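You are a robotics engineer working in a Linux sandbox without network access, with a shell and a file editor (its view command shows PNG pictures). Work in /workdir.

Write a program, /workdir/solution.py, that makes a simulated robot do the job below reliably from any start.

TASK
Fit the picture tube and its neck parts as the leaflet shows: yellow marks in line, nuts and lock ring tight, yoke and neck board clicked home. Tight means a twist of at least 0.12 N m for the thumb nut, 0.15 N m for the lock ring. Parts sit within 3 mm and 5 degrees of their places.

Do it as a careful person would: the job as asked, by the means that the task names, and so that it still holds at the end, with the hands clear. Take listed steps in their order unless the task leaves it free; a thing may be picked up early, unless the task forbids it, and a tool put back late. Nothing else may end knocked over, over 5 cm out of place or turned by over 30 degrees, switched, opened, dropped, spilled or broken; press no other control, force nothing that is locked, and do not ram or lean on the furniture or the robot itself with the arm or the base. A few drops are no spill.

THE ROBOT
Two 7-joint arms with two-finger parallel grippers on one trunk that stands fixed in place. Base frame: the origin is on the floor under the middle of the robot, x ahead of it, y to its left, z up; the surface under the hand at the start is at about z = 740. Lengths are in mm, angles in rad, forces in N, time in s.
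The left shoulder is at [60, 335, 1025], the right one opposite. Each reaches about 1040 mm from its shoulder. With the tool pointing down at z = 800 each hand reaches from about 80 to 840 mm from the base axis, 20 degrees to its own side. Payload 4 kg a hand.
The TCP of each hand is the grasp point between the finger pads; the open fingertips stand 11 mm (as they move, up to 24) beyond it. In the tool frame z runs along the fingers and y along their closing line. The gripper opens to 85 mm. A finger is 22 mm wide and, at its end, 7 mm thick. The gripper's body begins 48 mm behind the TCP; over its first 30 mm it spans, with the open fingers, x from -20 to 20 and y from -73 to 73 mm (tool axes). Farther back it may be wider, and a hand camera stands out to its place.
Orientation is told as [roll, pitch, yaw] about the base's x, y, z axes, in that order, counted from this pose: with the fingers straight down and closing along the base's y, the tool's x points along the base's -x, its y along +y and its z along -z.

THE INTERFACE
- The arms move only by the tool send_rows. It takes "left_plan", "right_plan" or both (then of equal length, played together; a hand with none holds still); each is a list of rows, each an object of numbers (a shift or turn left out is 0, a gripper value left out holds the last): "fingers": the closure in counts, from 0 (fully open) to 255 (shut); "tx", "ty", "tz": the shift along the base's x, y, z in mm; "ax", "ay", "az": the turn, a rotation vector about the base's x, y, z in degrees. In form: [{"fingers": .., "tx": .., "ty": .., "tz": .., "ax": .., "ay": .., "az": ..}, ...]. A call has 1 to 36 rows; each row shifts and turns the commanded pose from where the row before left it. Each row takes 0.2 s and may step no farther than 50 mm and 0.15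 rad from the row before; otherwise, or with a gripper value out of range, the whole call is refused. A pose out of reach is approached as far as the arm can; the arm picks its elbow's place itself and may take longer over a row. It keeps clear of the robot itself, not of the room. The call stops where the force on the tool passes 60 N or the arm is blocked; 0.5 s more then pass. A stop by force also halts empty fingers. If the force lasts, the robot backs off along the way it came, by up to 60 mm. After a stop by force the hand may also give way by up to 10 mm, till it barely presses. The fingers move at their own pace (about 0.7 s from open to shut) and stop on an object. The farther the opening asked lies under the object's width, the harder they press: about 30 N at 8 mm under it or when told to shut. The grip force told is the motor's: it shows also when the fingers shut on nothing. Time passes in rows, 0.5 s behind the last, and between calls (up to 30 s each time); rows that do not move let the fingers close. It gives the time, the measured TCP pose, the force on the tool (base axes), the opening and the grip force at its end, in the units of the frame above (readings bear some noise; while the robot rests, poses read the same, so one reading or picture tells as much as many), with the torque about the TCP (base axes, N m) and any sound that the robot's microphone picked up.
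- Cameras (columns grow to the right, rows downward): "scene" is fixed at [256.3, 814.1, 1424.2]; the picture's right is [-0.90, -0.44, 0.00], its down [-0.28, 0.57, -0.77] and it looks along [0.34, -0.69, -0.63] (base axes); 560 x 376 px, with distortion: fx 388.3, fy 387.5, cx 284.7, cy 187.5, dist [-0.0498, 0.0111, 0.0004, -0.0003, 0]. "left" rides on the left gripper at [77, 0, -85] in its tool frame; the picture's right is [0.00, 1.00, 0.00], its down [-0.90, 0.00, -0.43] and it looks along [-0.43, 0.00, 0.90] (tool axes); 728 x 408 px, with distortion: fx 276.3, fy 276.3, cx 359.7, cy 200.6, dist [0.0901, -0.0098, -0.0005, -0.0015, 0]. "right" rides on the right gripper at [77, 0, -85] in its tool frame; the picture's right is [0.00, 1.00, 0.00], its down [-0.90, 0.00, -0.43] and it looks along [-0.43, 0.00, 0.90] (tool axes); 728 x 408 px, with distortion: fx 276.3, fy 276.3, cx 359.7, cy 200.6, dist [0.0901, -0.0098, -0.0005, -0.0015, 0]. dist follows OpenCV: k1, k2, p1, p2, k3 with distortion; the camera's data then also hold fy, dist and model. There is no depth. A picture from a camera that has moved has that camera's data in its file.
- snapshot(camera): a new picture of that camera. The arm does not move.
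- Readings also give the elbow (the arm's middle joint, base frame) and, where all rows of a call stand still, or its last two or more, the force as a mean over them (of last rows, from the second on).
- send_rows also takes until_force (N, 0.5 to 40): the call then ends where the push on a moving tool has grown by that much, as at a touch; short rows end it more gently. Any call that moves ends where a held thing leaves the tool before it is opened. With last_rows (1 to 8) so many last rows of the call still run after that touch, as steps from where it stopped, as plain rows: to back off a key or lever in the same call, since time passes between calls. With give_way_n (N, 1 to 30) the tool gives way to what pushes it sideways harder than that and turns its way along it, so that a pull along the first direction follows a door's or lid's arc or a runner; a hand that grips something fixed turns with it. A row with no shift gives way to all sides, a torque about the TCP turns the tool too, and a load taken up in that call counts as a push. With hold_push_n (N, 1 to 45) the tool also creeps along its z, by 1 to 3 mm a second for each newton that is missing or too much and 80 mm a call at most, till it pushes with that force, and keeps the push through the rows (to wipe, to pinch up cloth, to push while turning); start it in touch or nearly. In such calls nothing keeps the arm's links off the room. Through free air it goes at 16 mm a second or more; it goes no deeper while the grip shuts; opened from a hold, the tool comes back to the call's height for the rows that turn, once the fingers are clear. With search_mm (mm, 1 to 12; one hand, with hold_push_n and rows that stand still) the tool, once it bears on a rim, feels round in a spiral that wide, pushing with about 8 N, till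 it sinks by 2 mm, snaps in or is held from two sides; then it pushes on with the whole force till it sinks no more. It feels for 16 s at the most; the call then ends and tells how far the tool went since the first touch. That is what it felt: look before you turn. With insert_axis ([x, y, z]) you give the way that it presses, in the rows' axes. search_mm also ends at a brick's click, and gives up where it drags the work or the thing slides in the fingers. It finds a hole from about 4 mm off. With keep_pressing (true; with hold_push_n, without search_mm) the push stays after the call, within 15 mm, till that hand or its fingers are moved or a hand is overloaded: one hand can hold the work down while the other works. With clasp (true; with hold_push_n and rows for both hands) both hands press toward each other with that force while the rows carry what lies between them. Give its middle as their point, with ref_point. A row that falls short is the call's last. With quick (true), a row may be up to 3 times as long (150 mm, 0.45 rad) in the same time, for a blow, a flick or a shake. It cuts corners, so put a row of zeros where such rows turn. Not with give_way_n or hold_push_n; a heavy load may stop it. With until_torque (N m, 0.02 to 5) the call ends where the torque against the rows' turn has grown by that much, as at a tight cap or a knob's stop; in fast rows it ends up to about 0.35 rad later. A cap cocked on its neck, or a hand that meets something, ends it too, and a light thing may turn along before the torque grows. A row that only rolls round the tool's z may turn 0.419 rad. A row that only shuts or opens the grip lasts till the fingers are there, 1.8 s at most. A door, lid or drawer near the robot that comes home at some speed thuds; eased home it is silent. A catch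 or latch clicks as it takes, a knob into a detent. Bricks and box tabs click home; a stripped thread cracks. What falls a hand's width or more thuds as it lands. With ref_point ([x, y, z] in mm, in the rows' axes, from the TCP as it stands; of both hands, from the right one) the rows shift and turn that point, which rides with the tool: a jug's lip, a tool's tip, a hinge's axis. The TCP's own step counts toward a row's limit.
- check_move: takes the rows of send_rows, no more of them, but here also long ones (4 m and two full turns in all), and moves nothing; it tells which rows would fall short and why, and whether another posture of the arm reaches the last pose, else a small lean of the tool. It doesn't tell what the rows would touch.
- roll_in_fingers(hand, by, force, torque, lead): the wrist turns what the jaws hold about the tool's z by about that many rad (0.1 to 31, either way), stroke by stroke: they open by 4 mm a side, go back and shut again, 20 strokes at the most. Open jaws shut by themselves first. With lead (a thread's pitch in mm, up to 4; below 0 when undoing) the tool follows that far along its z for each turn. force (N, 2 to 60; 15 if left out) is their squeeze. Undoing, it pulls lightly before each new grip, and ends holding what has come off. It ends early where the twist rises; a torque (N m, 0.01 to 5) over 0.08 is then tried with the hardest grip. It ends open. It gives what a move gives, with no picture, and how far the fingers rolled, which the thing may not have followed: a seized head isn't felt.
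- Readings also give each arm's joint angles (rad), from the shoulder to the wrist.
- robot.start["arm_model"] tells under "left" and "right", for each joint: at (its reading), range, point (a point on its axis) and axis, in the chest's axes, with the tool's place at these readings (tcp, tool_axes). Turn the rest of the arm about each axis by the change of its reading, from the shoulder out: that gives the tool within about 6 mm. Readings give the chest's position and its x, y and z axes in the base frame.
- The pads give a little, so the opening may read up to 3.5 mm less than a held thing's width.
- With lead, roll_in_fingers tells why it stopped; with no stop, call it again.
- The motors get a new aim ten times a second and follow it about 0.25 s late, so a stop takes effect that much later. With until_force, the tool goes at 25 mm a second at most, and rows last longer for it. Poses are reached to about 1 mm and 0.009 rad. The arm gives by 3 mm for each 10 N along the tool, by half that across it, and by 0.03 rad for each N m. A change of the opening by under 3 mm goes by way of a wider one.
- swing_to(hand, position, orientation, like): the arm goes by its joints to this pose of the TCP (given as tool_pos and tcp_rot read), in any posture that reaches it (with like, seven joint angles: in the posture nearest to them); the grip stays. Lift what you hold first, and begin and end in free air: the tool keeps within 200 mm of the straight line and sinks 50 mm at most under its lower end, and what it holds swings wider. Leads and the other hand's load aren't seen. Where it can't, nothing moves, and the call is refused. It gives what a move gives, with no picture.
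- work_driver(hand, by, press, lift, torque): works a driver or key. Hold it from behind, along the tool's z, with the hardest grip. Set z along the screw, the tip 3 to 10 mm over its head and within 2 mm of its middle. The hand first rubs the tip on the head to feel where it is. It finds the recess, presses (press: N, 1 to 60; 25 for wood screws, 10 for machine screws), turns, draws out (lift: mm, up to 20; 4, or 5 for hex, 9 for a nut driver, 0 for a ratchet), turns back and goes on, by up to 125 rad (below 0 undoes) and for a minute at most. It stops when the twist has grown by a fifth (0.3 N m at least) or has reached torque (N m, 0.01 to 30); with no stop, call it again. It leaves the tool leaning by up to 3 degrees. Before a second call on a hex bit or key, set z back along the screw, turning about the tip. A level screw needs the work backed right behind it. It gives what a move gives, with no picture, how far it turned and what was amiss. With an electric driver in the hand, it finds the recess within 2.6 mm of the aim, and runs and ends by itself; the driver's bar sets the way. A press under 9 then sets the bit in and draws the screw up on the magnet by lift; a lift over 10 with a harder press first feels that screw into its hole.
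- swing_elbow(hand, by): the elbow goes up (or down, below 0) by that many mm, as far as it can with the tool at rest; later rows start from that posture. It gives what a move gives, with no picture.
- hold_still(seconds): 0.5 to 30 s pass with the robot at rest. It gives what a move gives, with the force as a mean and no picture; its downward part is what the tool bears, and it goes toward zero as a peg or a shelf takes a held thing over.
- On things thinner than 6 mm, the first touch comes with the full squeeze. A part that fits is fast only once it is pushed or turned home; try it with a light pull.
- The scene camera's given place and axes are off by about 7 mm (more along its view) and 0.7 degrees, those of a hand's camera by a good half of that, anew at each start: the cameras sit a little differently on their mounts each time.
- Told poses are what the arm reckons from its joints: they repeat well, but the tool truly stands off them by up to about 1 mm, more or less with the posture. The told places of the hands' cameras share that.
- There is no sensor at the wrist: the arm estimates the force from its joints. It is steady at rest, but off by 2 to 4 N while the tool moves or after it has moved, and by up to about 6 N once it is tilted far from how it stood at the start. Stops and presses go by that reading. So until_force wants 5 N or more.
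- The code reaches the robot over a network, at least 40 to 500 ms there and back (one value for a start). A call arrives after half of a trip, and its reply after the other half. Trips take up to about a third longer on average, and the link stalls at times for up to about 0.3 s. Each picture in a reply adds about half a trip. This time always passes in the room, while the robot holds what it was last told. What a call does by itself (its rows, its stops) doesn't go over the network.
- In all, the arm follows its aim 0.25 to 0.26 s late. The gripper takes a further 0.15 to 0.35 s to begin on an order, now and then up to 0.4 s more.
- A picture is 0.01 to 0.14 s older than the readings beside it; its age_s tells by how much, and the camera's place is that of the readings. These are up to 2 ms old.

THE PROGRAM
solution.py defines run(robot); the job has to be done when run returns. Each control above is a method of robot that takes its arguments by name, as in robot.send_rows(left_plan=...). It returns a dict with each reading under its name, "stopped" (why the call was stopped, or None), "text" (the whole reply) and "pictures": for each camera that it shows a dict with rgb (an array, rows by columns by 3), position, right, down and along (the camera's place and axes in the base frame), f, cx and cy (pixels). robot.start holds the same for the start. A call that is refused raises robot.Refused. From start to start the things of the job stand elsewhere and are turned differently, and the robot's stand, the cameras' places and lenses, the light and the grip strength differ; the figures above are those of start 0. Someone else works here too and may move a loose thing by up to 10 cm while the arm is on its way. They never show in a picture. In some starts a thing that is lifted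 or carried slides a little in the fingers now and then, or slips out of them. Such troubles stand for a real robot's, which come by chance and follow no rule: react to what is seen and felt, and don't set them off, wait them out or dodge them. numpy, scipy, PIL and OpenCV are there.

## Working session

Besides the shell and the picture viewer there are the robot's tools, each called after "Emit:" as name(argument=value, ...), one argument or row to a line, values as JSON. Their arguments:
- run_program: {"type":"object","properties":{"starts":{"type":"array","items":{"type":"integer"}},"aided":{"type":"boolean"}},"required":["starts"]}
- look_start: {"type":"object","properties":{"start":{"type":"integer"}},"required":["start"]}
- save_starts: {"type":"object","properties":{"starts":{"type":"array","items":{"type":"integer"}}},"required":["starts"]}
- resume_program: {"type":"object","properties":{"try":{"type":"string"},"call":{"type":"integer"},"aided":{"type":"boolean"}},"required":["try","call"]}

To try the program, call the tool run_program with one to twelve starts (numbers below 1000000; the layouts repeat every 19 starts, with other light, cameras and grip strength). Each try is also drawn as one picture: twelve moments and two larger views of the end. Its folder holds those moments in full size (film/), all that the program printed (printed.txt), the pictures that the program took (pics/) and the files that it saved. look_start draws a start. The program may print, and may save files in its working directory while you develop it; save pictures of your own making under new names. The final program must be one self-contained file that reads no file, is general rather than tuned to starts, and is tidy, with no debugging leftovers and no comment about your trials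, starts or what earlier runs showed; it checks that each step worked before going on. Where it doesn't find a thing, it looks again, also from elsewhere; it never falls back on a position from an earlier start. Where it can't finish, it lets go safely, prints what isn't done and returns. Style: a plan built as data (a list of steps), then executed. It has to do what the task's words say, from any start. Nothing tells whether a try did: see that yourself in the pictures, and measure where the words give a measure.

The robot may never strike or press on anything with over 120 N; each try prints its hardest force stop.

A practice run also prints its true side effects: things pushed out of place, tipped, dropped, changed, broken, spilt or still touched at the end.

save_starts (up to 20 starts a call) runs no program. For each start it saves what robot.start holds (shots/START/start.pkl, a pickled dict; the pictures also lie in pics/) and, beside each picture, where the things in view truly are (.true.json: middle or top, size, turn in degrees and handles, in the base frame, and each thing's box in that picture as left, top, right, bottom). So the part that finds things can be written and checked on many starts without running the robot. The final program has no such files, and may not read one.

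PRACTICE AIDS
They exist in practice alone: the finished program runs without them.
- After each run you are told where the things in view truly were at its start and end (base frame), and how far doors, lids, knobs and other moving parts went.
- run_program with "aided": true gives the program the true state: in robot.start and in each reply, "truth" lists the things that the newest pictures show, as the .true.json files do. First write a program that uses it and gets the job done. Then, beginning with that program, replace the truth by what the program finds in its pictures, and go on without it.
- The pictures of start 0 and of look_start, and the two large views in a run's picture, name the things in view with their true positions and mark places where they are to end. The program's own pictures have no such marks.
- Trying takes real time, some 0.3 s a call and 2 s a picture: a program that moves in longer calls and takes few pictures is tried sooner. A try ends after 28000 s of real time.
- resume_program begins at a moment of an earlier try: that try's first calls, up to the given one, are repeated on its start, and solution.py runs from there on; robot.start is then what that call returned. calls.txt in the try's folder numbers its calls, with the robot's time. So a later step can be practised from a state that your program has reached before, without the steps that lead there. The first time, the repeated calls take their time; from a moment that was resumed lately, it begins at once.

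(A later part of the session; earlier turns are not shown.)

```bash
cd /workdir; cat src/g_job.py
```

```text
# -------------------------------------------------------------------------------------------------------- job

# Where a part belongs: the fitted part that carries it and its pose on that part when home; the fitted parts by which
# the camera finds the place; the heights above home at which the hand stops to look; how far above home the part comes
# to rest (the rest of the way is thread); whether it clicks; whether it can still be turned there.
Seat = namedtuple("Seat", "carrier home guides stops rest clicks swivels", defaults=(0, False, False))
# A thread's pitch, the opening between strokes, the twist that ends a stroke, and the short stroke that tries the part.
Thread = namedtuple("Thread", "pitch opening torque trial")


class Job(Bench):
    """The steps of the assembly."""

    def __init__(self, robot):
        super().__init__(robot)
        self.seated = {}

    def home(self, seat):
        return self.fitted(seat.carrier)[0].pose @ seat.home

    # ---------------------------------------------------------------------------------------- picking and putting

    def rests(self, thing, stances):
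        """Poses in these stances on bare bench, where both hands reach the part, the best first."""
        free = self.bare(self.overview)
        radius = np.linalg.norm(thing.kind.model.corners[:, :2], axis=1).max()
        far = np.max([np.linalg.norm((GRID - hand.shoulder)[..., :2], axis=2) for hand in self.hands], axis=0)
        cost = np.maximum(far, 560) - 4 * np.minimum(free, radius + 45) + 1e4 * (free < radius + 8)
        poses = []
        while len(poses) < 4 * len(stances) and cost.min() < 5e3:
            spot = GRID[np.unravel_index(cost.argmin(), cost.shape)]
            cost[np.linalg.norm(GRID - spot, axis=2) < 50] = 1e4
            poses += [standing(thing.kind, stance, spot) for stance in stances]
        return poses

    def plan_rest(self, thing):
        """The move that sets a part on the bench: upright, else on its side, else tilted as it is; or None."""
        tilt, rolls = (50, yaws(90)) if thing.kind.name == "neck board" else (90, yaws(30))
        on_side = [turn @ frame(turn=(0, tilt, 0)) @ roll for turn in yaws(30) for roll in rolls]
        as_it_is = [turn @ frame(turn=turn_of(thing.pose)) for turn in yaws(30)]
        moves = (self.plan(thing, self.rests(thing, stances), 30) for stances in (yaws(30), on_side, as_it_is))
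        return next(filter(None, moves), None)

    def choose(self, thing, seat):
        """The move that brings a part to its seat or, failing that, to a better place; and whether it is the former."""
        name, free = thing.kind.name, thing in self.resting()
        if free:
            thing.grip = GRIPS[name]
        if seat and thing.grip is GRIPS[name]:
            goal = shift(z=seat.rest) @ self.home(seat)
            move = self.plan(thing, [goal] if thing.kind.marked else [goal @ turn for turn in yaws(15)], seat.stops[0])
            if move:
                return move, True
        move = self.plan_rest(thing)
        if not move and free and name in PINCHES:
            thing.grip = PINCHES[name]
            move = self.plan_rest(thing)
        return move, False

    def pick(self, thing, seat=None):
        """Looks at a part from a distance and from just above, grips it and lifts it; tells what choose() does.

        If only the nearer look fails, the farther one is taken again, and then counts alone.
        """
        hand, doubted, thing.tries = None, False, thing.tries + 1
        for _ in range(8):
            move, direct = self.choose(thing, seat)
            if hand and not move:
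                thing.shunned.clear()
                raise Setback(f"no hand can get at the {thing.kind.name}")
            best = move.hand if move else max(self.hands, key=lambda hand: thing.middle[1] * hand.outward)
            before, tool = thing.pose, thing.pose @ move.grasp if move else best.pose
            if best is not hand:
                hand = self.take(best)
                self.travel(hand, self.viewpoint(hand, thing, tool), gap=max(thing.grip.opening, 60))
                if not self.sight(thing, hand):
                    self.forget(thing)
                    self.phantoms.append(thing.pose)
                    raise Setback(f"the {thing.kind.name} isn't where it was")
                continue
            away = unit(UP - tool[:3, 1] * tool[2, 1])
            away *= thing.corners[:, 2].max() - place(tool, hull(thing.grip.opening))[:, 2].min() + 12
            self.travel(hand, hand.within_reach(shift(*away) @ tool, 0), gap=thing.grip.opening)
            if not self.sight(thing, hand) and not doubted:
                hand, doubted = None, True
                continue
            distance, angle = apart(before, thing.pose)
            if distance < 6 and angle < 8 and len(thing.views) > 1:
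                self.grasp(hand, thing, thing.pose @ move.grasp, away)
                thing.tries = 0
                return move, direct
        raise Setback(f"the {thing.kind.name} can't be made out well enough")

    def grasp(self, hand, thing, tool, away):
        hand.settle(hand.within_reach(shift(*away) @ tool, 0), 0.8)
        touched = hand.move(tool, step=5, until_force=8)
        short = hand.pose[2, 3] - tool[2, 3]
        if touched or short > 2:
            hand.move(shift(z=1.5) @ hand.pose)
            if short > min(5, np.ptp(thing.kind.model.corners[:, 2]) / 2):
                thing.shunned.append(tool)
                hand.move(shift(*away) @ tool)
                raise Setback(f"the fingers met something beside the {thing.kind.name}")
        else:
            hand.settle(tool, 1)
        hand.fingers(thing.grip.squeeze)
        if abs(hand.gap - thing.grip.width) > 3:
            thing.shunned.append(tool)
            hand.fingers(thing.grip.opening)
            hand.move(shift(*away) @ tool)
            raise Setback(f"the fingers didn't close on the {thing.kind.name}")
        aside = place(inverse(hand.pose) @ tool, (0, 0, finger_tip(thing.grip.width)))[1]
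        hand.held, hand.grip = thing, shift(y=-aside) @ inverse(hand.pose) @ thing.pose
        hand.move(shift(z=25) @ hand.pose, step=8)

    def release(self, hand, rise):
        thing, hand.held = hand.held, None
        thing.pose, thing.views = hand.pose @ hand.grip, []
        hand.fingers(thing.grip.opening)
        hand.move(hand.within_reach(shift(z=rise) @ hand.pose, 0), step=25)

    def set_down(self, hand, move=None):
        """Sets the held part on a free place of the bench or, if the arm can reach none, just where it is."""
        thing, model = hand.held, hand.held.kind.model
        if not move:
            self.scene()
            move = self.plan_rest(thing)
        if move:
            self.travel(hand, shift(z=25) @ move.goal @ inverse(hand.grip))
        hand.move(shift(z=-4 - foot_height(model, hand.pose @ hand.grip)) @ hand.pose, step=3, until_force=6)
        self.release(hand, np.ptp(model.corners[:, 2]) - thing.grip.heights[0] + 15)
        thing.pose = shift(z=max(0, -foot_height(model, thing.pose))) @ thing.pose

    def put(self, hand, seat, goal):
        """Brings the held part over its seat, looks, and lowers it till it rests there or clicks."""
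        thing = hand.held
        within = inverse(self.front.pose) @ goal

        def tool(height):
            return self.front.pose @ shift(z=height) @ within @ inverse(hand.grip)

        self.travel(hand, tool(seat.stops[0]))
        for height in seat.stops:
            if height != seat.stops[0]:
                hand.settle(tool(seat.stops[0]), 1.5)
                if hand.move(tool(height), step=5, until_force=7):
                    hand.move(tool(seat.stops[0]), step=15)
                    raise Setback(f"the {thing.kind.name} met something on its way down")
            view = hand.look()
            self.check_held(hand, view)
            self.check_work(view, seat.guides)
        hand.settle(tool(seat.stops[-1]))
        if not self.insert(hand, tool(0)[2, 3], seat):
            held_back = hand.move(shift(z=tool(seat.stops[0])[2, 3] - hand.pose[2, 3]) @ hand.pose, step=4, until_force=12)
            if not held_back:
                raise Setback(f"the {thing.kind.name} didn't go home")
        self.release(hand, seat.stops[0])
        thing.pose, thing.fitted = self.front.pose @ within, True

    def check_seated(self, hand, thing, seat):
        """Makes sure that a part sits in its place, looking from other sides if in doubt; tells how far it is turned."""
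        slack = (1, 1, 1, 1, 1, 3 if thing.kind.marked else 0.01)
        for look in range(3):
            if look:
                self.travel(hand, self.viewpoint(hand, thing, hand.pose))
            view = hand.look()
            self.check_work(view, seat.guides)
            found = refine_turned(thing.kind, thing.pose, [view], self.scene(thing), slack, pivot=thing.pose)
            turned = yaw_of(inverse(thing.pose) @ found.pose) * seat.swivels
            distance, angle = apart(thing.pose @ spin(turned), found.pose)
            if found.score > 0.45 and distance < 3 and angle < 5:
                return turned
        self.forget(thing)
        raise Setback(f"the {thing.kind.name} doesn't sit in its place")

    def straighten(self, hand, thing, seat, turned):
        """Grips a part on its seat as it was held before, and turns it back."""
        tool = thing.pose @ spin(turned) @ inverse(hand.grip)
        self.travel(hand, shift(z=12) @ tool, gap=thing.grip.opening)
        hand.settle(shift(z=12) @ tool)
        if not hand.move(shift(z=1) @ tool, step=4, until_force=7):
            hand.fingers(thing.grip.squeeze)
            hand.move(thing.pose @ spin(-turned) @ inverse(thing.pose) @ hand.pose, turn=3)
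            hand.fingers(thing.grip.opening)
        hand.move(hand.within_reach(shift(z=seat.stops[0]) @ hand.pose, 0), step=25)

    @staticmethod
    def insert(hand, level, seat):
        """Lowers the tool to a level, feeling for the hole where the part bears on a rim; tells whether it got there."""
        def press(force):
            hand.move(shift(z=level - 3 - force / 3 - hand.pose[2, 3]) @ hand.pose, step=4, until_force=force)
            return hand.pose[2, 3] - level

        hand.clicked = False
        short = press(6)
        if short > 2.5 and not hand.clicked:
            hand.send([{}] * 3, hold_push_n=8, search_mm=3, insert_axis=[0, 0, -1])
            short = press(6)
        for force in (12, 20):
            if seat.clicks and not hand.clicked and short < 6:
                short = press(force)
        return short < 2.5 and hand.clicked >= seat.clicks

    def fit_part(self, step):
        """Fetches a loose part and puts it on its seat, setting it down and gripping it anew where need be."""
        for _ in range(5):
            hand, thing = self.active, self.seated.get(step.label)
            if thing in self.things:
                turned = self.check_seated(hand, thing, step.seat)
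                if abs(turned) < 2.5:
                    return
                self.straighten(hand, thing, step.seat, turned)
                continue
            thing = hand.held or self.loose(step.part)
            move, direct = self.choose(thing, step.seat) if hand.held else self.pick(thing, step.seat)
            if direct:
                self.put(move.hand, step.seat, move.goal)
                self.seated[step.label] = thing
            else:
                self.set_down(self.active, move)
        raise Setback(f"the {step.part} can't be brought to its seat")

    # ----------------------------------------------------------------------------------------------- threading

    def sweep(self, hand, point, opening):
        """The widest range of headings through which the upright hand can turn at a point."""
        headings = np.arange(30, 331, 5)
        poses = np.array([hand.facing(point, heading) for heading in headings])
        easy = np.maximum(hand.strain(poses), hand.strain(shift(z=25) @ poses)) <= 1
        clear = [ok and self.room(place(shift(z=2) @ pose, hull(opening)), TABLE) > 1.5 for ok, pose in zip(easy, poses)]
        runs = [[heading for heading, _ in run] for ok, run in itertools.groupby(zip(headings, clear), lambda pair: pair[1]) if ok]
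        widest = max(runs, key=len, default=[0])
        return widest[0], widest[-1]

    def tighten(self, step):
        """Screws a seated part down, stroke by stroke, till it holds against the twist."""
        if self.seated[step.label] not in self.things:
            self.fit_part(step)
        thing, seat, thread = self.seated[step.label], step.seat, step.thread
        reach = thing.grip.heights[0] + finger_tip(thing.grip.width)
        sweeps = {hand: self.sweep(hand, place(thing.pose, (0, 0, reach)), thread.opening) for hand in self.hands}
        hand = max(self.hands, key=lambda hand: np.ptp(sweeps[hand]) + 40 * (hand is self.active))
        low, high = sweeps[hand]
        if high - low < 40:
            raise Setback(f"no hand can turn the {step.label}")

        def above():
            return hand.facing(place(thing.pose, (0, 0, reach + 22)), high)

        self.travel(self.take(hand), above(), gap=thing.grip.opening)
        self.check_seated(hand, thing, seat)
        self.travel(hand, above())
        hand.settle(above())
        if hand.move(shift(z=-22) @ hand.pose, step=5, until_force=8):
            hand.move(shift(z=22) @ hand.pose)
            raise Setback(f"the fingers can't get round the {step.label}")
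        try:
            self.screw(hand, thing, seat, thread, high - low)
        finally:
            hand.fingers(thing.grip.opening)
            hand.move(hand.within_reach(shift(z=25) @ hand.pose, 0), step=15)
        self.check_seated(hand, thing, seat)

    def screw(self, hand, thing, seat, thread, sweep):
        """Turns a part down in long strokes, and tries it in short ones until it has resisted again and again.

        It resists when it stands still and its corners force the shut fingers apart, or when its twist stops the hand.
        The arm's sense of twist is rough, so a stop counts less, and each free stroke takes one back.
        """
        def turning(angle, pace, lead=0.0):
            rows = int(np.ceil(abs(angle) / pace))
            return [{"az": angle / rows, "tz": lead * angle / rows / 360} for _ in range(rows)]

        def to_go():
            return (thing.pose[2, 3] - self.home(seat)[2, 3]) / thread.pitch * 360

        high, narrowest, stops, slips = hand.heading(hand.pose), np.inf, 0, 0
        while to_go() > -720 and stops + 1.5 * slips < (3 if to_go() < 130 else 5):
            trying = stops or slips or to_go() < -30
            angle = thread.trial if trying else min(sweep, to_go() + 45)
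            pace = 4 if trying else 10 if to_go() < angle + 100 else 22
            back = high - hand.heading(hand.pose)
            if back + angle < sweep + 3:
                hand.fingers(thread.opening)
            else:
                hand.send([{"fingers": counts(thread.opening)}] + turning(back, 24))
                narrowest = np.inf
            start, lead = hand.heading(hand.pose), thread.pitch * (to_go() > 0)
            stopped = hand.send([{"fingers": counts(thing.grip.squeeze)}] + turning(-angle, pace, lead),
                                until_torque=thread.torque)
            if abs(hand.gap - thing.grip.width) > 3:
                raise Setback(f"the {thing.kind.name} isn't in the fingers")
            thing.pose = shift(z=(hand.heading(hand.pose) - start) / 360 * thread.pitch) @ thing.pose
            stops = stops + 1 if stopped else max(stops - 1, 0)
            if trying and not stopped and hand.gap > narrowest + 0.62:
                slips, narrowest = slips + 1, hand.gap
            narrowest = min(narrowest, hand.gap)
        if to_go() > 720:
            raise Setback(f"the {thing.kind.name} binds before it is down")
        tight = to_go() > -720
        thing.pose[2, 3] = self.home(seat)[2, 3]
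        if not tight:
            raise Setback(f"the {thing.kind.name} turns without getting tight")

    def draw_near(self, step):
        """Slides the front toward the robot if no upright hand reaches one of the threads; parts in its way go aside."""
        threads = place(self.front.pose, [(*stud, 90) for stud in STUDS] + [(0, 0, 200)])

        def reached(by):
            spans = [np.linalg.norm(threads + by + WRIST * UP - hand.shoulder, axis=1) for hand in self.hands]
            return np.min(spans, axis=0).max() < REACH - 4

        def track(by):
            return np.concatenate([place(self.front.pose, FRONT.points[::7]) + share * by for share in np.arange(1, 7) / 6])

        def in_the_way(by):
            return [thing for thing in movable
                    if np.linalg.norm((track(by) - thing.middle)[:, :2], axis=1).min() < thing.kind.model.radius + 8]

        if self.active.held:
            self.set_down(self.active)
        if reached(0):
            return
        hand, views, self.reserved = self.active, [], np.zeros((0, 3))
        for heading in (80, 180, 280):
            over = np.r_[self.front.middle[:2] - (120, 0), 1070]
            self.travel(hand, hand.within_reach(hand.facing(over, heading), 35), gap=85)
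            views.append(hand.look())
        movable = [thing for thing in self.resting(*self.fitted()) if foot_height(thing.kind.model, thing.pose) < 4]
        free = self.bare(views, [self.front] + movable)
        shifts = [np.array([x, y, 0.0]) for x in range(-160, 1, 5) for y in range(-120, 121, 10)]
        shifts = [by for by in shifts if reached(by - 8 * unit(by)) and free[cells(track(by))].min() > 3]
        if not shifts:
            raise Setback("there is no room to bring the front within reach")
        by = min(shifts, key=lambda by: np.linalg.norm(by) + 200 * len(in_the_way(by))
                 - 20 * min(free[cells(track(by))].min(), 15))
        self.reserved = track(by)
        for thing in in_the_way(by):
            move, _ = self.pick(thing)
            self.set_down(move.hand, move)
        self.slide(by)

    def slide(self, by):
        """Slides the front over the bench, held by its wall."""
        front, grip = self.front, self.front.grip
        walls = [shift(x, y) @ spin(turn) for x in range(-50, 131, 20) for y, turn in ((80.6, 0), (-80.6, 180))]
        walls += [shift(x, y) @ spin(turn) for x, turn in ((-98.75, 90), (148.45, 270)) for y in range(-40, 41, 20)]
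        options = []
        for hand, wall, outward, turn, lean in itertools.product(self.hands, walls, (0, 14), grip.turns, grip.leans):
            hold = wall @ frame((0, 0, grip.heights[0]), (-outward, 0, 0)) @ grasp_pose(grip, 0, turn, lean)
            tool = front.pose @ hold
            strain = hand.strain(np.array([shift(z=30) @ tool, shift(*by) @ tool])).max()
            lever = abs(np.cross(place(front.pose, wall[:3, 3] - (8, 0, 0)) - front.pose[:3, 3], unit(by))[2])
            options.append((strain + lever / 20 + (abs(lean) + outward) / 30 + 1e3 * (strain > 1), hand, hold))
        for cost, hand, hold in sorted(options, key=lambda option: option[0]):
            body = place(front.pose @ hold, hull(grip.opening))
            if cost < 1e3 and min(self.room(body, TABLE), self.room(body + by, TABLE, self.fitted())) > 3:
                break
        else:
            raise Setback("no hand can get at the front")
        self.travel(self.take(hand), shift(z=30) @ front.pose @ hold, gap=grip.opening)
        self.check_work(hand.look(), ["front"])
        hand.settle(shift(z=30) @ front.pose @ hold, 1)
        goal = shift(*by) @ front.pose
        if not hand.move(front.pose @ hold, step=5, until_force=8):
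            hand.fingers(0)
            start = hand.pose
            hand.move(shift(*by) @ start, step=4, until_force=30)
            self.move_work(shift(*(hand.pose - start)[:2, 3]))
            hand.fingers(grip.opening)
        hand.move(hand.within_reach(shift(z=30) @ hand.pose, 0))
        self.check_work(hand.look(), ["front"])
        if apart(goal, front.pose)[0] > 6:
            raise Setback("the front didn't slide as far as it should")

    # ------------------------------------------------------------------------------------------------- the run

    def recover(self, trouble, attempt):
        """Puts things in order after a setback, so that the step can be tried again."""
        hand = self.active
        if hand.held and (isinstance(trouble, Slip) or hand.gap < hand.held.grip.width - 4):
            lost, hand.held = hand.held, None
            lost.pose = hand.pose @ hand.grip
            self.forget(lost)
            self.seek(lost.kind.name, lost.pose).tries = -1
        elif isinstance(trouble, Astray):
            self.find_work(hand)
        else:
            if isinstance(trouble, Stuck):
                self.unwind(hand)
            if hand.held and attempt % 2:
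                self.set_down(hand)

    def perform(self, step, attempts=6):
        trouble = None
        for attempt in range(attempts):
            try:
                if trouble:
                    self.recover(trouble, attempt - 1)
                step.action(self, step)
                return True
            except Setback as setback:
                trouble = setback
                print(f"{step.label}: {setback}")
        return False

    def finish(self):
        """Lets go of whatever is held and takes the hands away."""
        with contextlib.suppress(Setback):
            if self.active.held:
                self.set_down(self.active)
        with contextlib.suppress(Setback):
            self.park(self.active)


Step = namedtuple("Step", "label action part seat thread", defaults=(None, None, None))
NECK_TOP, SLEEVE_TOP = 184.4, 153.6
NUT_SEATS = [Seat("front", shift(x, y, 28), ["front"], (28, 13), rest=5) for x, y in STUDS]
LOCK_SEAT = Seat("tube", shift(z=140.1), ["tube", "yoke"], (NECK_TOP - 131, SLEEVE_TOP - 137), rest=3)


def ring_step(index, colour):
    height = 116.1 + 4 * index
    seat = Seat("tube", shift(z=height) @ spin(20 + 60 * index), ["tube", "yoke"],
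                (NECK_TOP + 12 - height, SLEEVE_TOP + 6 - height), swivels=True)
    return Step(f"{colour} ring {index % 2 + 1}", Job.fit_part, colour + " ring", seat)


PLAN = [
    Step("tube", Job.fit_part, "tube", Seat("front", shift(z=6), ["front"], (45, 20))),
    *[Step(f"nut {index}", Job.fit_part, "nut", seat) for index, seat in enumerate(NUT_SEATS, 1)],
    Step("front within reach", Job.draw_near),
    *[Step(f"nut {index}", Job.tighten, "nut", seat, Thread(0.8, 25, 0.25, 11)) for index, seat in enumerate(NUT_SEATS, 1)],
    Step("yoke", Job.fit_part, "yoke", Seat("tube", shift(z=80), ["tube"], (125, 111), clicks=True)),
    *[ring_step(index, colour) for index, colour in enumerate(["purple"] * 2 + ["white"] * 2 + ["green"] * 2)],
    Step("lock ring", Job.fit_part, "lock ring", LOCK_SEAT),
    Step("lock ring", Job.tighten, "lock ring", LOCK_SEAT, Thread(1.0, 48, 0.25, 8)),
    Step("neck board", Job.fit_part, "neck board", Seat("tube", shift(z=176), ["tube", "yoke"], (30, 15), clicks=True)),
]


def run(robot):
    job = Job(robot)
    left = list(PLAN)
    try:
        job.survey([step.part for step in PLAN if step.action is Job.fit_part])
        while left and job.perform(left[0]):
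            left.pop(0)
    except (Setback, robot.Refused) as trouble:
        print(trouble)
    job.finish()
    print("Not done: " + ", ".join(f"{step.label} ({step.action.__name__})" for step in left) if left else "Done.")
```

```bash
cd /workdir; cat src/f_bench.py
```

```text
# ------------------------------------------------------------------------------------------------------ bench

# How a kind of part is held: the heights of the fingertips on it, its width there, the opening for coming and going,
# the opening asked for to squeeze it, the turns and leans of the tool on it, the turn that shows its mark, and the
# tool's offsets from the part's axis. PINCHES serve only to get a fallen part out of a tight corner.
Grip = namedtuple("Grip", "heights width opening squeeze turns leans showing offsets", defaults=(None, ((0, 0, 0),)))
ANY_TURN = range(0, 360, 15)
RING_FLATS = (-45, -15, 15, 45, 135, 165, 195, 225)
RING_GRIP = Grip((0, 1.2), 40.8, 56, 32, RING_FLATS, (0, 8, 15), 180)
RING_PINCH = Grip((0.5, 1.5), 11.3, 20, 0, ANY_TURN, (0, 15), offsets=((0, 14.3, 0), (0, -14.3, 0)))
GRIPS = {
    "front": Grip((9,), 2.5, 16, 0, (0, 180), (0, -15, 15)),
    "tube": Grip((126,), 22.4, 50, 0, ANY_TURN, (0, 8, 16, 24), 90),
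    "nut": Grip((9,), 16, 34, 0, ANY_TURN, (0, 12, 24, 35, 55, 125, 140)),
    "yoke": Grip((46, 54), 27.5, 50, 0, ANY_TURN, (0, 8, 16, 24, 45, 57), 90),
    "purple ring": RING_GRIP, "white ring": RING_GRIP, "green ring": RING_GRIP,
    "lock ring": Grip((3.5, 8), 38.7, 56, 0, ANY_TURN, (0, 8, 15, 45)),
    "neck board": Grip((16, 18.5, 22), 17.7, 34, 0, (90, 270), (0, 8, 15, 24, 45), 90),
}
PINCHES = {
    "nut": Grip((9,), 15, 23, 0, ANY_TURN, (0, 75, 90, 105, 180), offsets=((0, 0, 3), (6, 0, 3), (-6, 0, 3))),
    "yoke": Grip((56,), 27.5, 42, 0, ANY_TURN, (75, 90, 105), offsets=((0, 0, 6),)),
    "purple ring": RING_PINCH, "white ring": RING_PINCH, "green ring": RING_PINCH,
    "lock ring": RING_PINCH._replace(heights=(6,), width=10.5),
    "neck board": Grip((12.4,), 50, 62, 0, (0, 90, 180, 270), (75, 90, 105), offsets=((0, 0, 0), (0, 0, -8))),
}
Move = namedtuple("Move", "hand grasp goal")
GRID = np.dstack(np.meshgrid(np.arange(250, 880, 5.0), np.arange(-500, 500, 5.0), [TABLE]))


def cells(points):
    """The rows and columns of GRID under these points."""
    return tuple(np.clip(np.rint((points - GRID[0, 0])[:, 1::-1] / 5), 0, np.array(GRID.shape[:2]) - 1).astype(int).T)


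def grasp_pose(grip, height, turn, lean, offset=(0, 0, 0)):
    """The tool's pose in the frame of the part that it holds."""
    tips = shift(z=height) @ spin(turn) @ frame(turn=(0, lean, 0)) @ DOWN @ shift(*offset)
    return tips @ shift(z=-finger_tip(grip.width))


@functools.lru_cache(maxsize=None)
def grasps(grip):
    """All the ways to hold a part with a grip, and what speaks against each."""
    leans = {lean * sign for lean in grip.leans for sign in (1, -1)}
    ways = list(itertools.product(grip.heights, grip.turns, leans, grip.offsets))
    costs = [0.3 * (height - grip.heights[0]) + 0.04 * min(abs(lean), 55) + 0.05 * abs(offset[0])
             + (0 if grip.showing is None else (wrap(turn - grip.showing) / 180) ** 2)
             for height, turn, lean, offset in ways]
    return np.array([grasp_pose(grip, *way) for way in ways]), np.array(costs)


class Thing:
    """A part: where it is, the views that tell so, the grasps that have failed on it and the tries to pick it up."""

    def __init__(self, kind, pose, views=()):
        self.kind, self.grip = kind, GRIPS[kind.name]
        self.pose, self.views, self.shunned, self.tries = pose, list(views), [], 0
        self.fitted = kind.name == "front"

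    @property
    def middle(self):
        return place(self.pose, self.kind.model.middle)

    @property
    def corners(self):
        return place(self.pose, self.kind.model.corners)


class Bench:
    """What is known of the bench and the things on it, and how the hands get about among them."""

    def __init__(self, robot):
        self.hands = [Hand(robot, "right"), Hand(robot, "left")]
        self.active, self.things, self.overview, self.phantoms = self.hands[0], [], [], []
        self.missed, self.reserved = np.array([550.0, 0.0, TABLE]), np.zeros((0, 3))

    def resting(self, *without):
        return [thing for thing in self.things if thing not in without and all(thing is not hand.held for hand in self.hands)]

    def scene(self, *without):
        """The (model, pose) pairs of all things, at rest or in a hand."""
        for hand in self.hands:
            if hand.held:
                hand.held.pose = hand.pose @ hand.grip
        return [(thing.kind.model, thing.pose) for thing in self.things if thing not in without]

    def fitted(self, *names):
        return [thing for thing in self.things if thing.fitted and (not names or thing.kind.name in names)]

    @property
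    def front(self):
        return self.fitted("front")[0]

    def move_work(self, change):
        for thing in self.fitted():
            thing.pose = change @ thing.pose

    # ------------------------------------------------------------------------------------------- getting about

    def room(self, points, floor, without=()):
        """The least distance from the points to a floor, to the things at rest and to the leaflet behind them all."""
        least, back = points[:, 2].min() - floor, 715
        for thing in self.resting(*without):
            near = points[np.linalg.norm(points - thing.middle, axis=1) < thing.kind.model.radius + 20]
            if len(near):
                least = min(least, thing.kind.model.distance(thing.pose, near, hollow=True).min())
        for thing in self.things:
            if abs(thing.middle[1] - points[:, 1].mean()) < 250:
                back = max(back, thing.corners[:, 0].max() + 30)
        return min(least, (back + 0.45 * (points[:, 2] - TABLE) - points[:, 0]).min())

    def travel(self, hand, goal, gap=None):
        """Takes a hand to the goal: up no farther than the things on the way demand, across and down."""
        if gap is None and max(apart(hand.pose, goal)) < 4:
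            return
        if hand.twisted and not alike(hand.pose, goal, 50, 15):
            self.unwind(hand)
        body = np.r_[hull(round(hand.gap)), hull(round(gap or hand.gap))[::2]]
        if hand.held:
            model = hand.held.kind.model
            body = np.r_[body, place(hand.grip, np.r_[model.corners, model.targets])]
        lowest = max(hand.pose[2, 3], goal[2, 3])
        for height in np.arange(lowest, max(lowest + 1, 1120), 15):
            corners = [hand.within_reach(shift(z=height - pose[2, 3]) @ pose, 0) for pose in (hand.pose, goal)]
            across = [pose for pose in hand.way(corners, 25, 12) if pose[2, 3] > height - 0.01]
            if all(self.room(place(pose, body), TABLE + 25) > 10 for pose in across):
                break
        corners = [corner for corner, end in zip(corners, (hand.pose, goal)) if apart(corner, end)[0] > 1]
        if hand.move(*corners, goal, step=30 if hand.held else 45, gap=gap):
            raise Setback(f"the {hand.side} hand was stopped on its way")
        if not alike(hand.pose, goal, 5, 5):
            hand.settle(goal, 3)

    @staticmethod
    def unwind(hand):
        """Lifts a hand clear of everything, and swings the arm aside into its plain posture."""
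        for roll in (0, 30, 30):
            if hand.pose[2, 3] < 1040:
                hand.move(hand.pose @ spin(-roll * hand.sense * np.sign(hand.joints[6])))
                rises = (min(40, 1080 - hand.pose[2, 3]), 1080 - hand.pose[2, 3])
                hand.move(*[hand.within_reach(shift(z=rise) @ hand.pose, 0) for rise in rises])
        hand.swing(hand.rest)

    def park(self, hand):
        if apart(hand.pose, hand.rest)[0] > 20:
            self.travel(hand, hand.rest)
        if max(abs(hand.joints[[2, 4]])) > 0.8:
            hand.swing(hand.rest)

    def take(self, hand):
        """Makes room for this hand."""
        if self.active is not hand:
            self.park(self.active)
        self.active = hand
        return hand

    # ------------------------------------------------------------------------------------------------- looking

    def survey(self, wanted):
        """Looks the bench over, sets both cameras right on the front, and finds the wanted parts."""
        for hand in self.hands:
            hand.move(shift(z=1100 - hand.pose[2, 3]) @ hand.pose)
        for hand in self.hands:
            hand.swing(tool_pose((540, 420 * hand.outward, 1080), 90 * hand.outward))
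        for hand in self.hands:
            views = []
            for y in (420, 250, 85):
                self.take(hand).move(tool_pose((540, y * hand.outward, 1080), 90 * hand.outward), gap=85)
                views.append(hand.look())
            hand.eye.balance(views)
            self.overview += views
        if not any(self.spot("front", [view]) for view in sorted(self.overview, key=lambda view: abs(view.camera[1, 3]))):
            self.seek("front", lowest=1080)
        for hand in reversed(self.hands):
            above, views = np.r_[self.front.middle[:2], 1000], []
            for heading, gap in ((120, 30), (0, 55), (-120, 85)):
                pose = hand.within_reach(hand.facing(above, 180 - heading * hand.outward), 35)
                self.take(hand).move(pose, gap=gap)
                views.append(hand.look())
            self.front.pose = calibrate(hand.eye, views + [view for view in self.overview if view.eye is hand.eye][2:3],
                                        self.front.pose)
            self.overview += views
        for name in sorted(set(wanted), key=lambda name: -KINDS[name].model.radius):
            self.spot(name, self.overview, wanted.count(name))

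    def add(self, kind, found, views):
        middle = place(found.pose, kind.model.middle)
        self.things.append(Thing(kind, found.pose, showing(views, middle, self.scene())))
        return self.things[-1]

    def spot(self, name, views, wanted=1):
        """Adds the parts of a kind that the views show and that weren't known yet."""
        kind = KINDS[name]
        return [self.add(kind, found, views) for found in search(kind, views, self.scene(), wanted)[:wanted]]

    def discover(self, name, views, area, lost):
        """Where the views may show a part: standing as usual, lying anyhow where nothing lay at first, or caught."""
        found = search(KINDS[name], views, self.scene(), area=area)
        if lost is not None:
            found += caught(FALLEN[name], lost, views, self.scene())
        if not any(one.score > SURE + 0.08 for one in found):
            found += search(FALLEN[name], views, self.scene(), area=area, earlier=self.overview)
        return found

    def seek(self, name, lost=None, lowest=1020):
        """Looks for a part from many places, beginning where a part was last missed; lost is its pose as it slipped."""
        places = [self.missed[:2]] * 2 + sorted(itertools.product((420, 640), range(-450, 451, 180)),
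                                                key=lambda at: np.linalg.norm(at - self.missed[:2])) * 2
        kind, views, best = FALLEN[name], [], (0,)
        for index, at in enumerate(places):
            hand = max(self.hands, key=lambda hand: at[1] * hand.outward + 250 * (hand is self.active))
            heading = (90, 270)[(index + index // 14) % 2]
            self.travel(self.take(hand), hand.within_reach(hand.facing(np.r_[at, lowest], heading), 45), gap=85)
            views = [hand.look()] + views[:2]
            for found in self.discover(name, views, around(at, 220), lost if index == 1 else None) if index else []:
                doubts = sum(apart(found.pose, pose)[0] < 15 for pose in self.phantoms)
                best = max(best, (found.score - 0.1 * doubts, found, views), key=lambda entry: entry[0])
            if best[0] > max(SURE + 0.02 - 0.04 * index, LIKELY):
                return self.add(kind, *best[1:])
        raise Setback(f"no {name} was found")

    def loose(self, name):
        """A loose part of a kind: of those that have given least trouble, the one nearest to the front."""
        known = [thing for thing in self.things if thing.kind.name == name and not thing.fitted]
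        known.sort(key=lambda thing: (thing.tries, np.linalg.norm(thing.middle - self.front.middle)))
        return known[0] if known else self.seek(name)

    def forget(self, thing):
        self.missed = thing.middle
        self.things.remove(thing)

    def sight(self, thing, hand):
        """Takes a close look at a loose part and brings its pose up to date; tells whether it was seen."""
        kind, view, others = thing.kind, hand.look(), self.scene(thing)
        steps = np.array(list(itertools.product(*[(-4, -2, 0, 2, 4)] * 2, *[[0]] * 4)))
        if Pattern(kind, thing.pose, [view], others).best(steps)[0] > 0.7:
            near = [old for old in thing.views if old not in self.overview and old.eye is hand.eye]
            thing.views = [view] + (near[:1] or thing.views[:2])
            slack = (4, 4, 3, kind.lean / 2, kind.lean / 2, 6)
            found = max(refine(kind, thing.pose, thing.views, others, slack), match(kind, thing.middle, thing.views, others),
                        key=lambda found: found.score)
            if found.score > LIKELY + 0.05:
                thing.pose = at_rest(kind, found, thing.views, others)
                return True
        found = search(kind, [view], others, area=around(thing.middle, 140))
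        if found:
            thing.pose, thing.views = found[0].pose, [view]
        return bool(found)

    def viewpoint(self, hand, thing, tool):
        """A pose from which the camera sees a part well, and from another side than when the hand is about to grip it."""
        above = np.r_[thing.middle[:2], thing.corners[:, 2].max() + (60 if thing.kind.name == "tube" else 100)]
        poses = np.array([hand.within_reach(hand.facing(above, heading), 40) for heading in range(40, 321, 20)])
        cost = hand.strain(poses) + abs(angle_between(poses[:, :3, 0], tool[:3, 0]) - 50) / 100
        if thing.kind.name in ("tube", "yoke"):
            cost += (angle_between(poses[:, :3, 0], -thing.pose[:3, 1]) / 50) ** 2
        pose = poses[cost.argmin()]
        while self.room(place(pose, hull(thing.grip.opening)), TABLE) < 15 and pose[2, 3] < 1080:
            pose = hand.within_reach(shift(z=20) @ pose, 40)
        return pose

    def check_work(self, view, guides):
        """Brings the pose of the front, and of all that is fitted to it, up to date from the guiding parts in a view."""
        guides = self.fitted(*guides)
        for reaches in ((4, 3, 2, 2), (10, 8, 6, 4, 3, 2, 2)):
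            self.move_work(shift(*self.front.pose[:2, 3], TABLE) @ spin(yaw_of(self.front.pose)) @ inverse(self.front.pose))
            seen = fit([(thing.kind.model, thing.pose) for thing in guides], np.eye(4), [view], (5, 5, 0.5, 0.25, 0.25, 3),
                       self.scene(*guides), reaches, shift(*guides[0].middle))
            if seen.edges > 0.55 and seen.edges * seen.count > 22:
                self.move_work(seen.pose)
                return
        raise Astray("the front isn't where it was")

    def find_work(self, hand):
        """Looks from above for the front, which has been shifted with all that is fitted to it."""
        front, views = self.front, []
        for heading in (90, 180, 270):
            self.travel(hand, hand.within_reach(hand.facing(np.r_[front.middle[:2], 1090], heading), 35))
            views.append(hand.look())
        for reach, turn in ((120, 24), (50, 16), (20, 8), (8, 3)):
            across = np.linspace(-reach, reach, 21)
            steps = np.array(list(itertools.product(across, across, [0], [0], [0], np.linspace(-turn, turn, 7))))
            self.move_work(Pattern(front.kind, front.pose, views, self.scene(front)).best(steps)[1] @ inverse(front.pose))
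        self.move_work(refine(front.kind, front.pose, views, self.scene(front), (5, 5, 0.1, 0.01, 0.01, 3)).pose
                       @ inverse(front.pose))

    def check_held(self, hand, view):
        """Brings the pose of the part in the fingers up to date, where the view shows it well enough."""
        thing = hand.held
        others, kind = self.scene(thing), thing.kind
        pivot = shift(*place(hand.pose, (0, 0, 20)))
        across = hand.pose[:3, 1]
        sideways = unit(np.cross(across, thing.pose[:3, 2]))
        pivot[:3, :3] = np.c_[sideways, across, np.cross(sideways, across)]
        turning = 3 if kind.marked else 0.01
        found = refine_turned(kind, thing.pose, [view], others, (2, 0.4, 0.7, 0.5, 1.5, turning), pivot=pivot)
        if found.score < SURE:
            pose = thing.pose
            for share in (1, 0.5):
                pose = Pattern(kind, pose, [view], others, pivot).climb(share * np.array([4, 0.2, 5, 0.3, 8, 2 * turning]))
            slid = refine(kind, pose, [view], others, (3, 0.4, 3, 0.5, 4, turning), pivot=pivot)
            found = slid if slid.score > found.score + 0.05 else found
        if found.score > 0.45:
            hand.grip = inverse(hand.pose) @ found.pose

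    def bare(self, views, without=()):
        """For each place of GRID: how far it is from anything but bare bench and the things left out."""
        votes = 0
        for view in views:
            pixels = view.project(GRID)
            votes = votes + view.shows(pixels) * (view.like("bench", pixels) - 0.4)
        free = cv2.medianBlur((votes > 0.3).astype(np.uint8), 3) > 0
        beyond = abs(place(inverse(self.front.pose), GRID) - FRONT.middle) - np.ptp(FRONT.corners, axis=0) / 2
        free[beyond[..., :2].max(axis=2) < 20] = self.front in without
        for thing in self.resting(*self.fitted()):
            radius = thing.kind.model.radius + 12 * (thing in without)
            free[np.linalg.norm((GRID - thing.middle)[..., :2], axis=2) < radius] = thing in without
        free[cells(self.reserved)] = False
        return 5 * cv2.distanceTransform(free.astype(np.uint8), cv2.DIST_L2, 5)

    # ------------------------------------------------------------------------------------------------ planning

    def plan(self, thing, goals, hover):
        """The easiest way for one hand to grip a part and bring it to one of the goals, from hover above it; or None."""
        if not goals:
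            return None
        holder = [hand for hand in self.hands if hand.held is thing]
        holds, against = (inverse(holder[0].grip)[None], np.zeros(1)) if holder else grasps(thing.grip)
        starts, ends = thing.pose @ holds, np.array(goals)[:, None] @ holds
        against = against + np.maximum(np.maximum(tilt_of(starts @ DOWN), tilt_of(ends @ DOWN)) - 55, 0) / 10
        failed = sum(alike(starts, pose @ half, 25, 28) for pose in thing.shunned for half in yaws(180))
        options = []
        for hand in holder or self.hands:
            first, last = (np.maximum(hand.strain(poses), hand.strain(shift(z=lift) @ poses))
                           for poses, lift in ((starts, 35), (ends, hover)))
            first = (first + failed) * (not holder)
            cost = (against + first ** 2 + last ** 2 + abs(hand.heading(starts) - hand.heading(ends)) / 500
                    + 0.3 * (hand is not self.active) + 0.002 * np.arange(len(goals))[:, None])
            options += [(cost[goal, hold], goal, hold, hand) for goal, hold in np.argwhere((first < 1) & (last < 1))]
        body = hull(thing.grip.opening)
        tips = hull(round(thing.grip.width))
        tips = tips[tips[:, 2] > 15]
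        floor = TABLE + np.clip(foot_height(thing.kind.model, thing.pose), 0, 9)

        @functools.lru_cache(maxsize=None)
        def room(pose, floor):
            pose = np.reshape(pose, (4, 4))
            spare = place(pose, tips)[:, 2].min() - floor
            return self.room(place(shift(z=1.5) @ pose, body), floor - 10) if spare > 0.5 else spare

        choices = []
        for cost, goal, hold, hand in sorted(options, key=lambda option: option[0]):
            least = 10 if holder else room(tuple(starts[hold].round(2).flat), floor)
            if least > 1.5:
                arriving = room(tuple(ends[goal, hold].round(2).flat), TABLE)
                if arriving > 1.5:
                    choices.append((cost + 0.1 * max(0, 7 - least) + 0.05 * max(0, 7 - arriving),
                                    Move(hand, holds[hold], goals[goal])))
            if len(choices) == 30:
                break
        return min(choices, key=lambda choice: choice[0])[1] if choices else None
```

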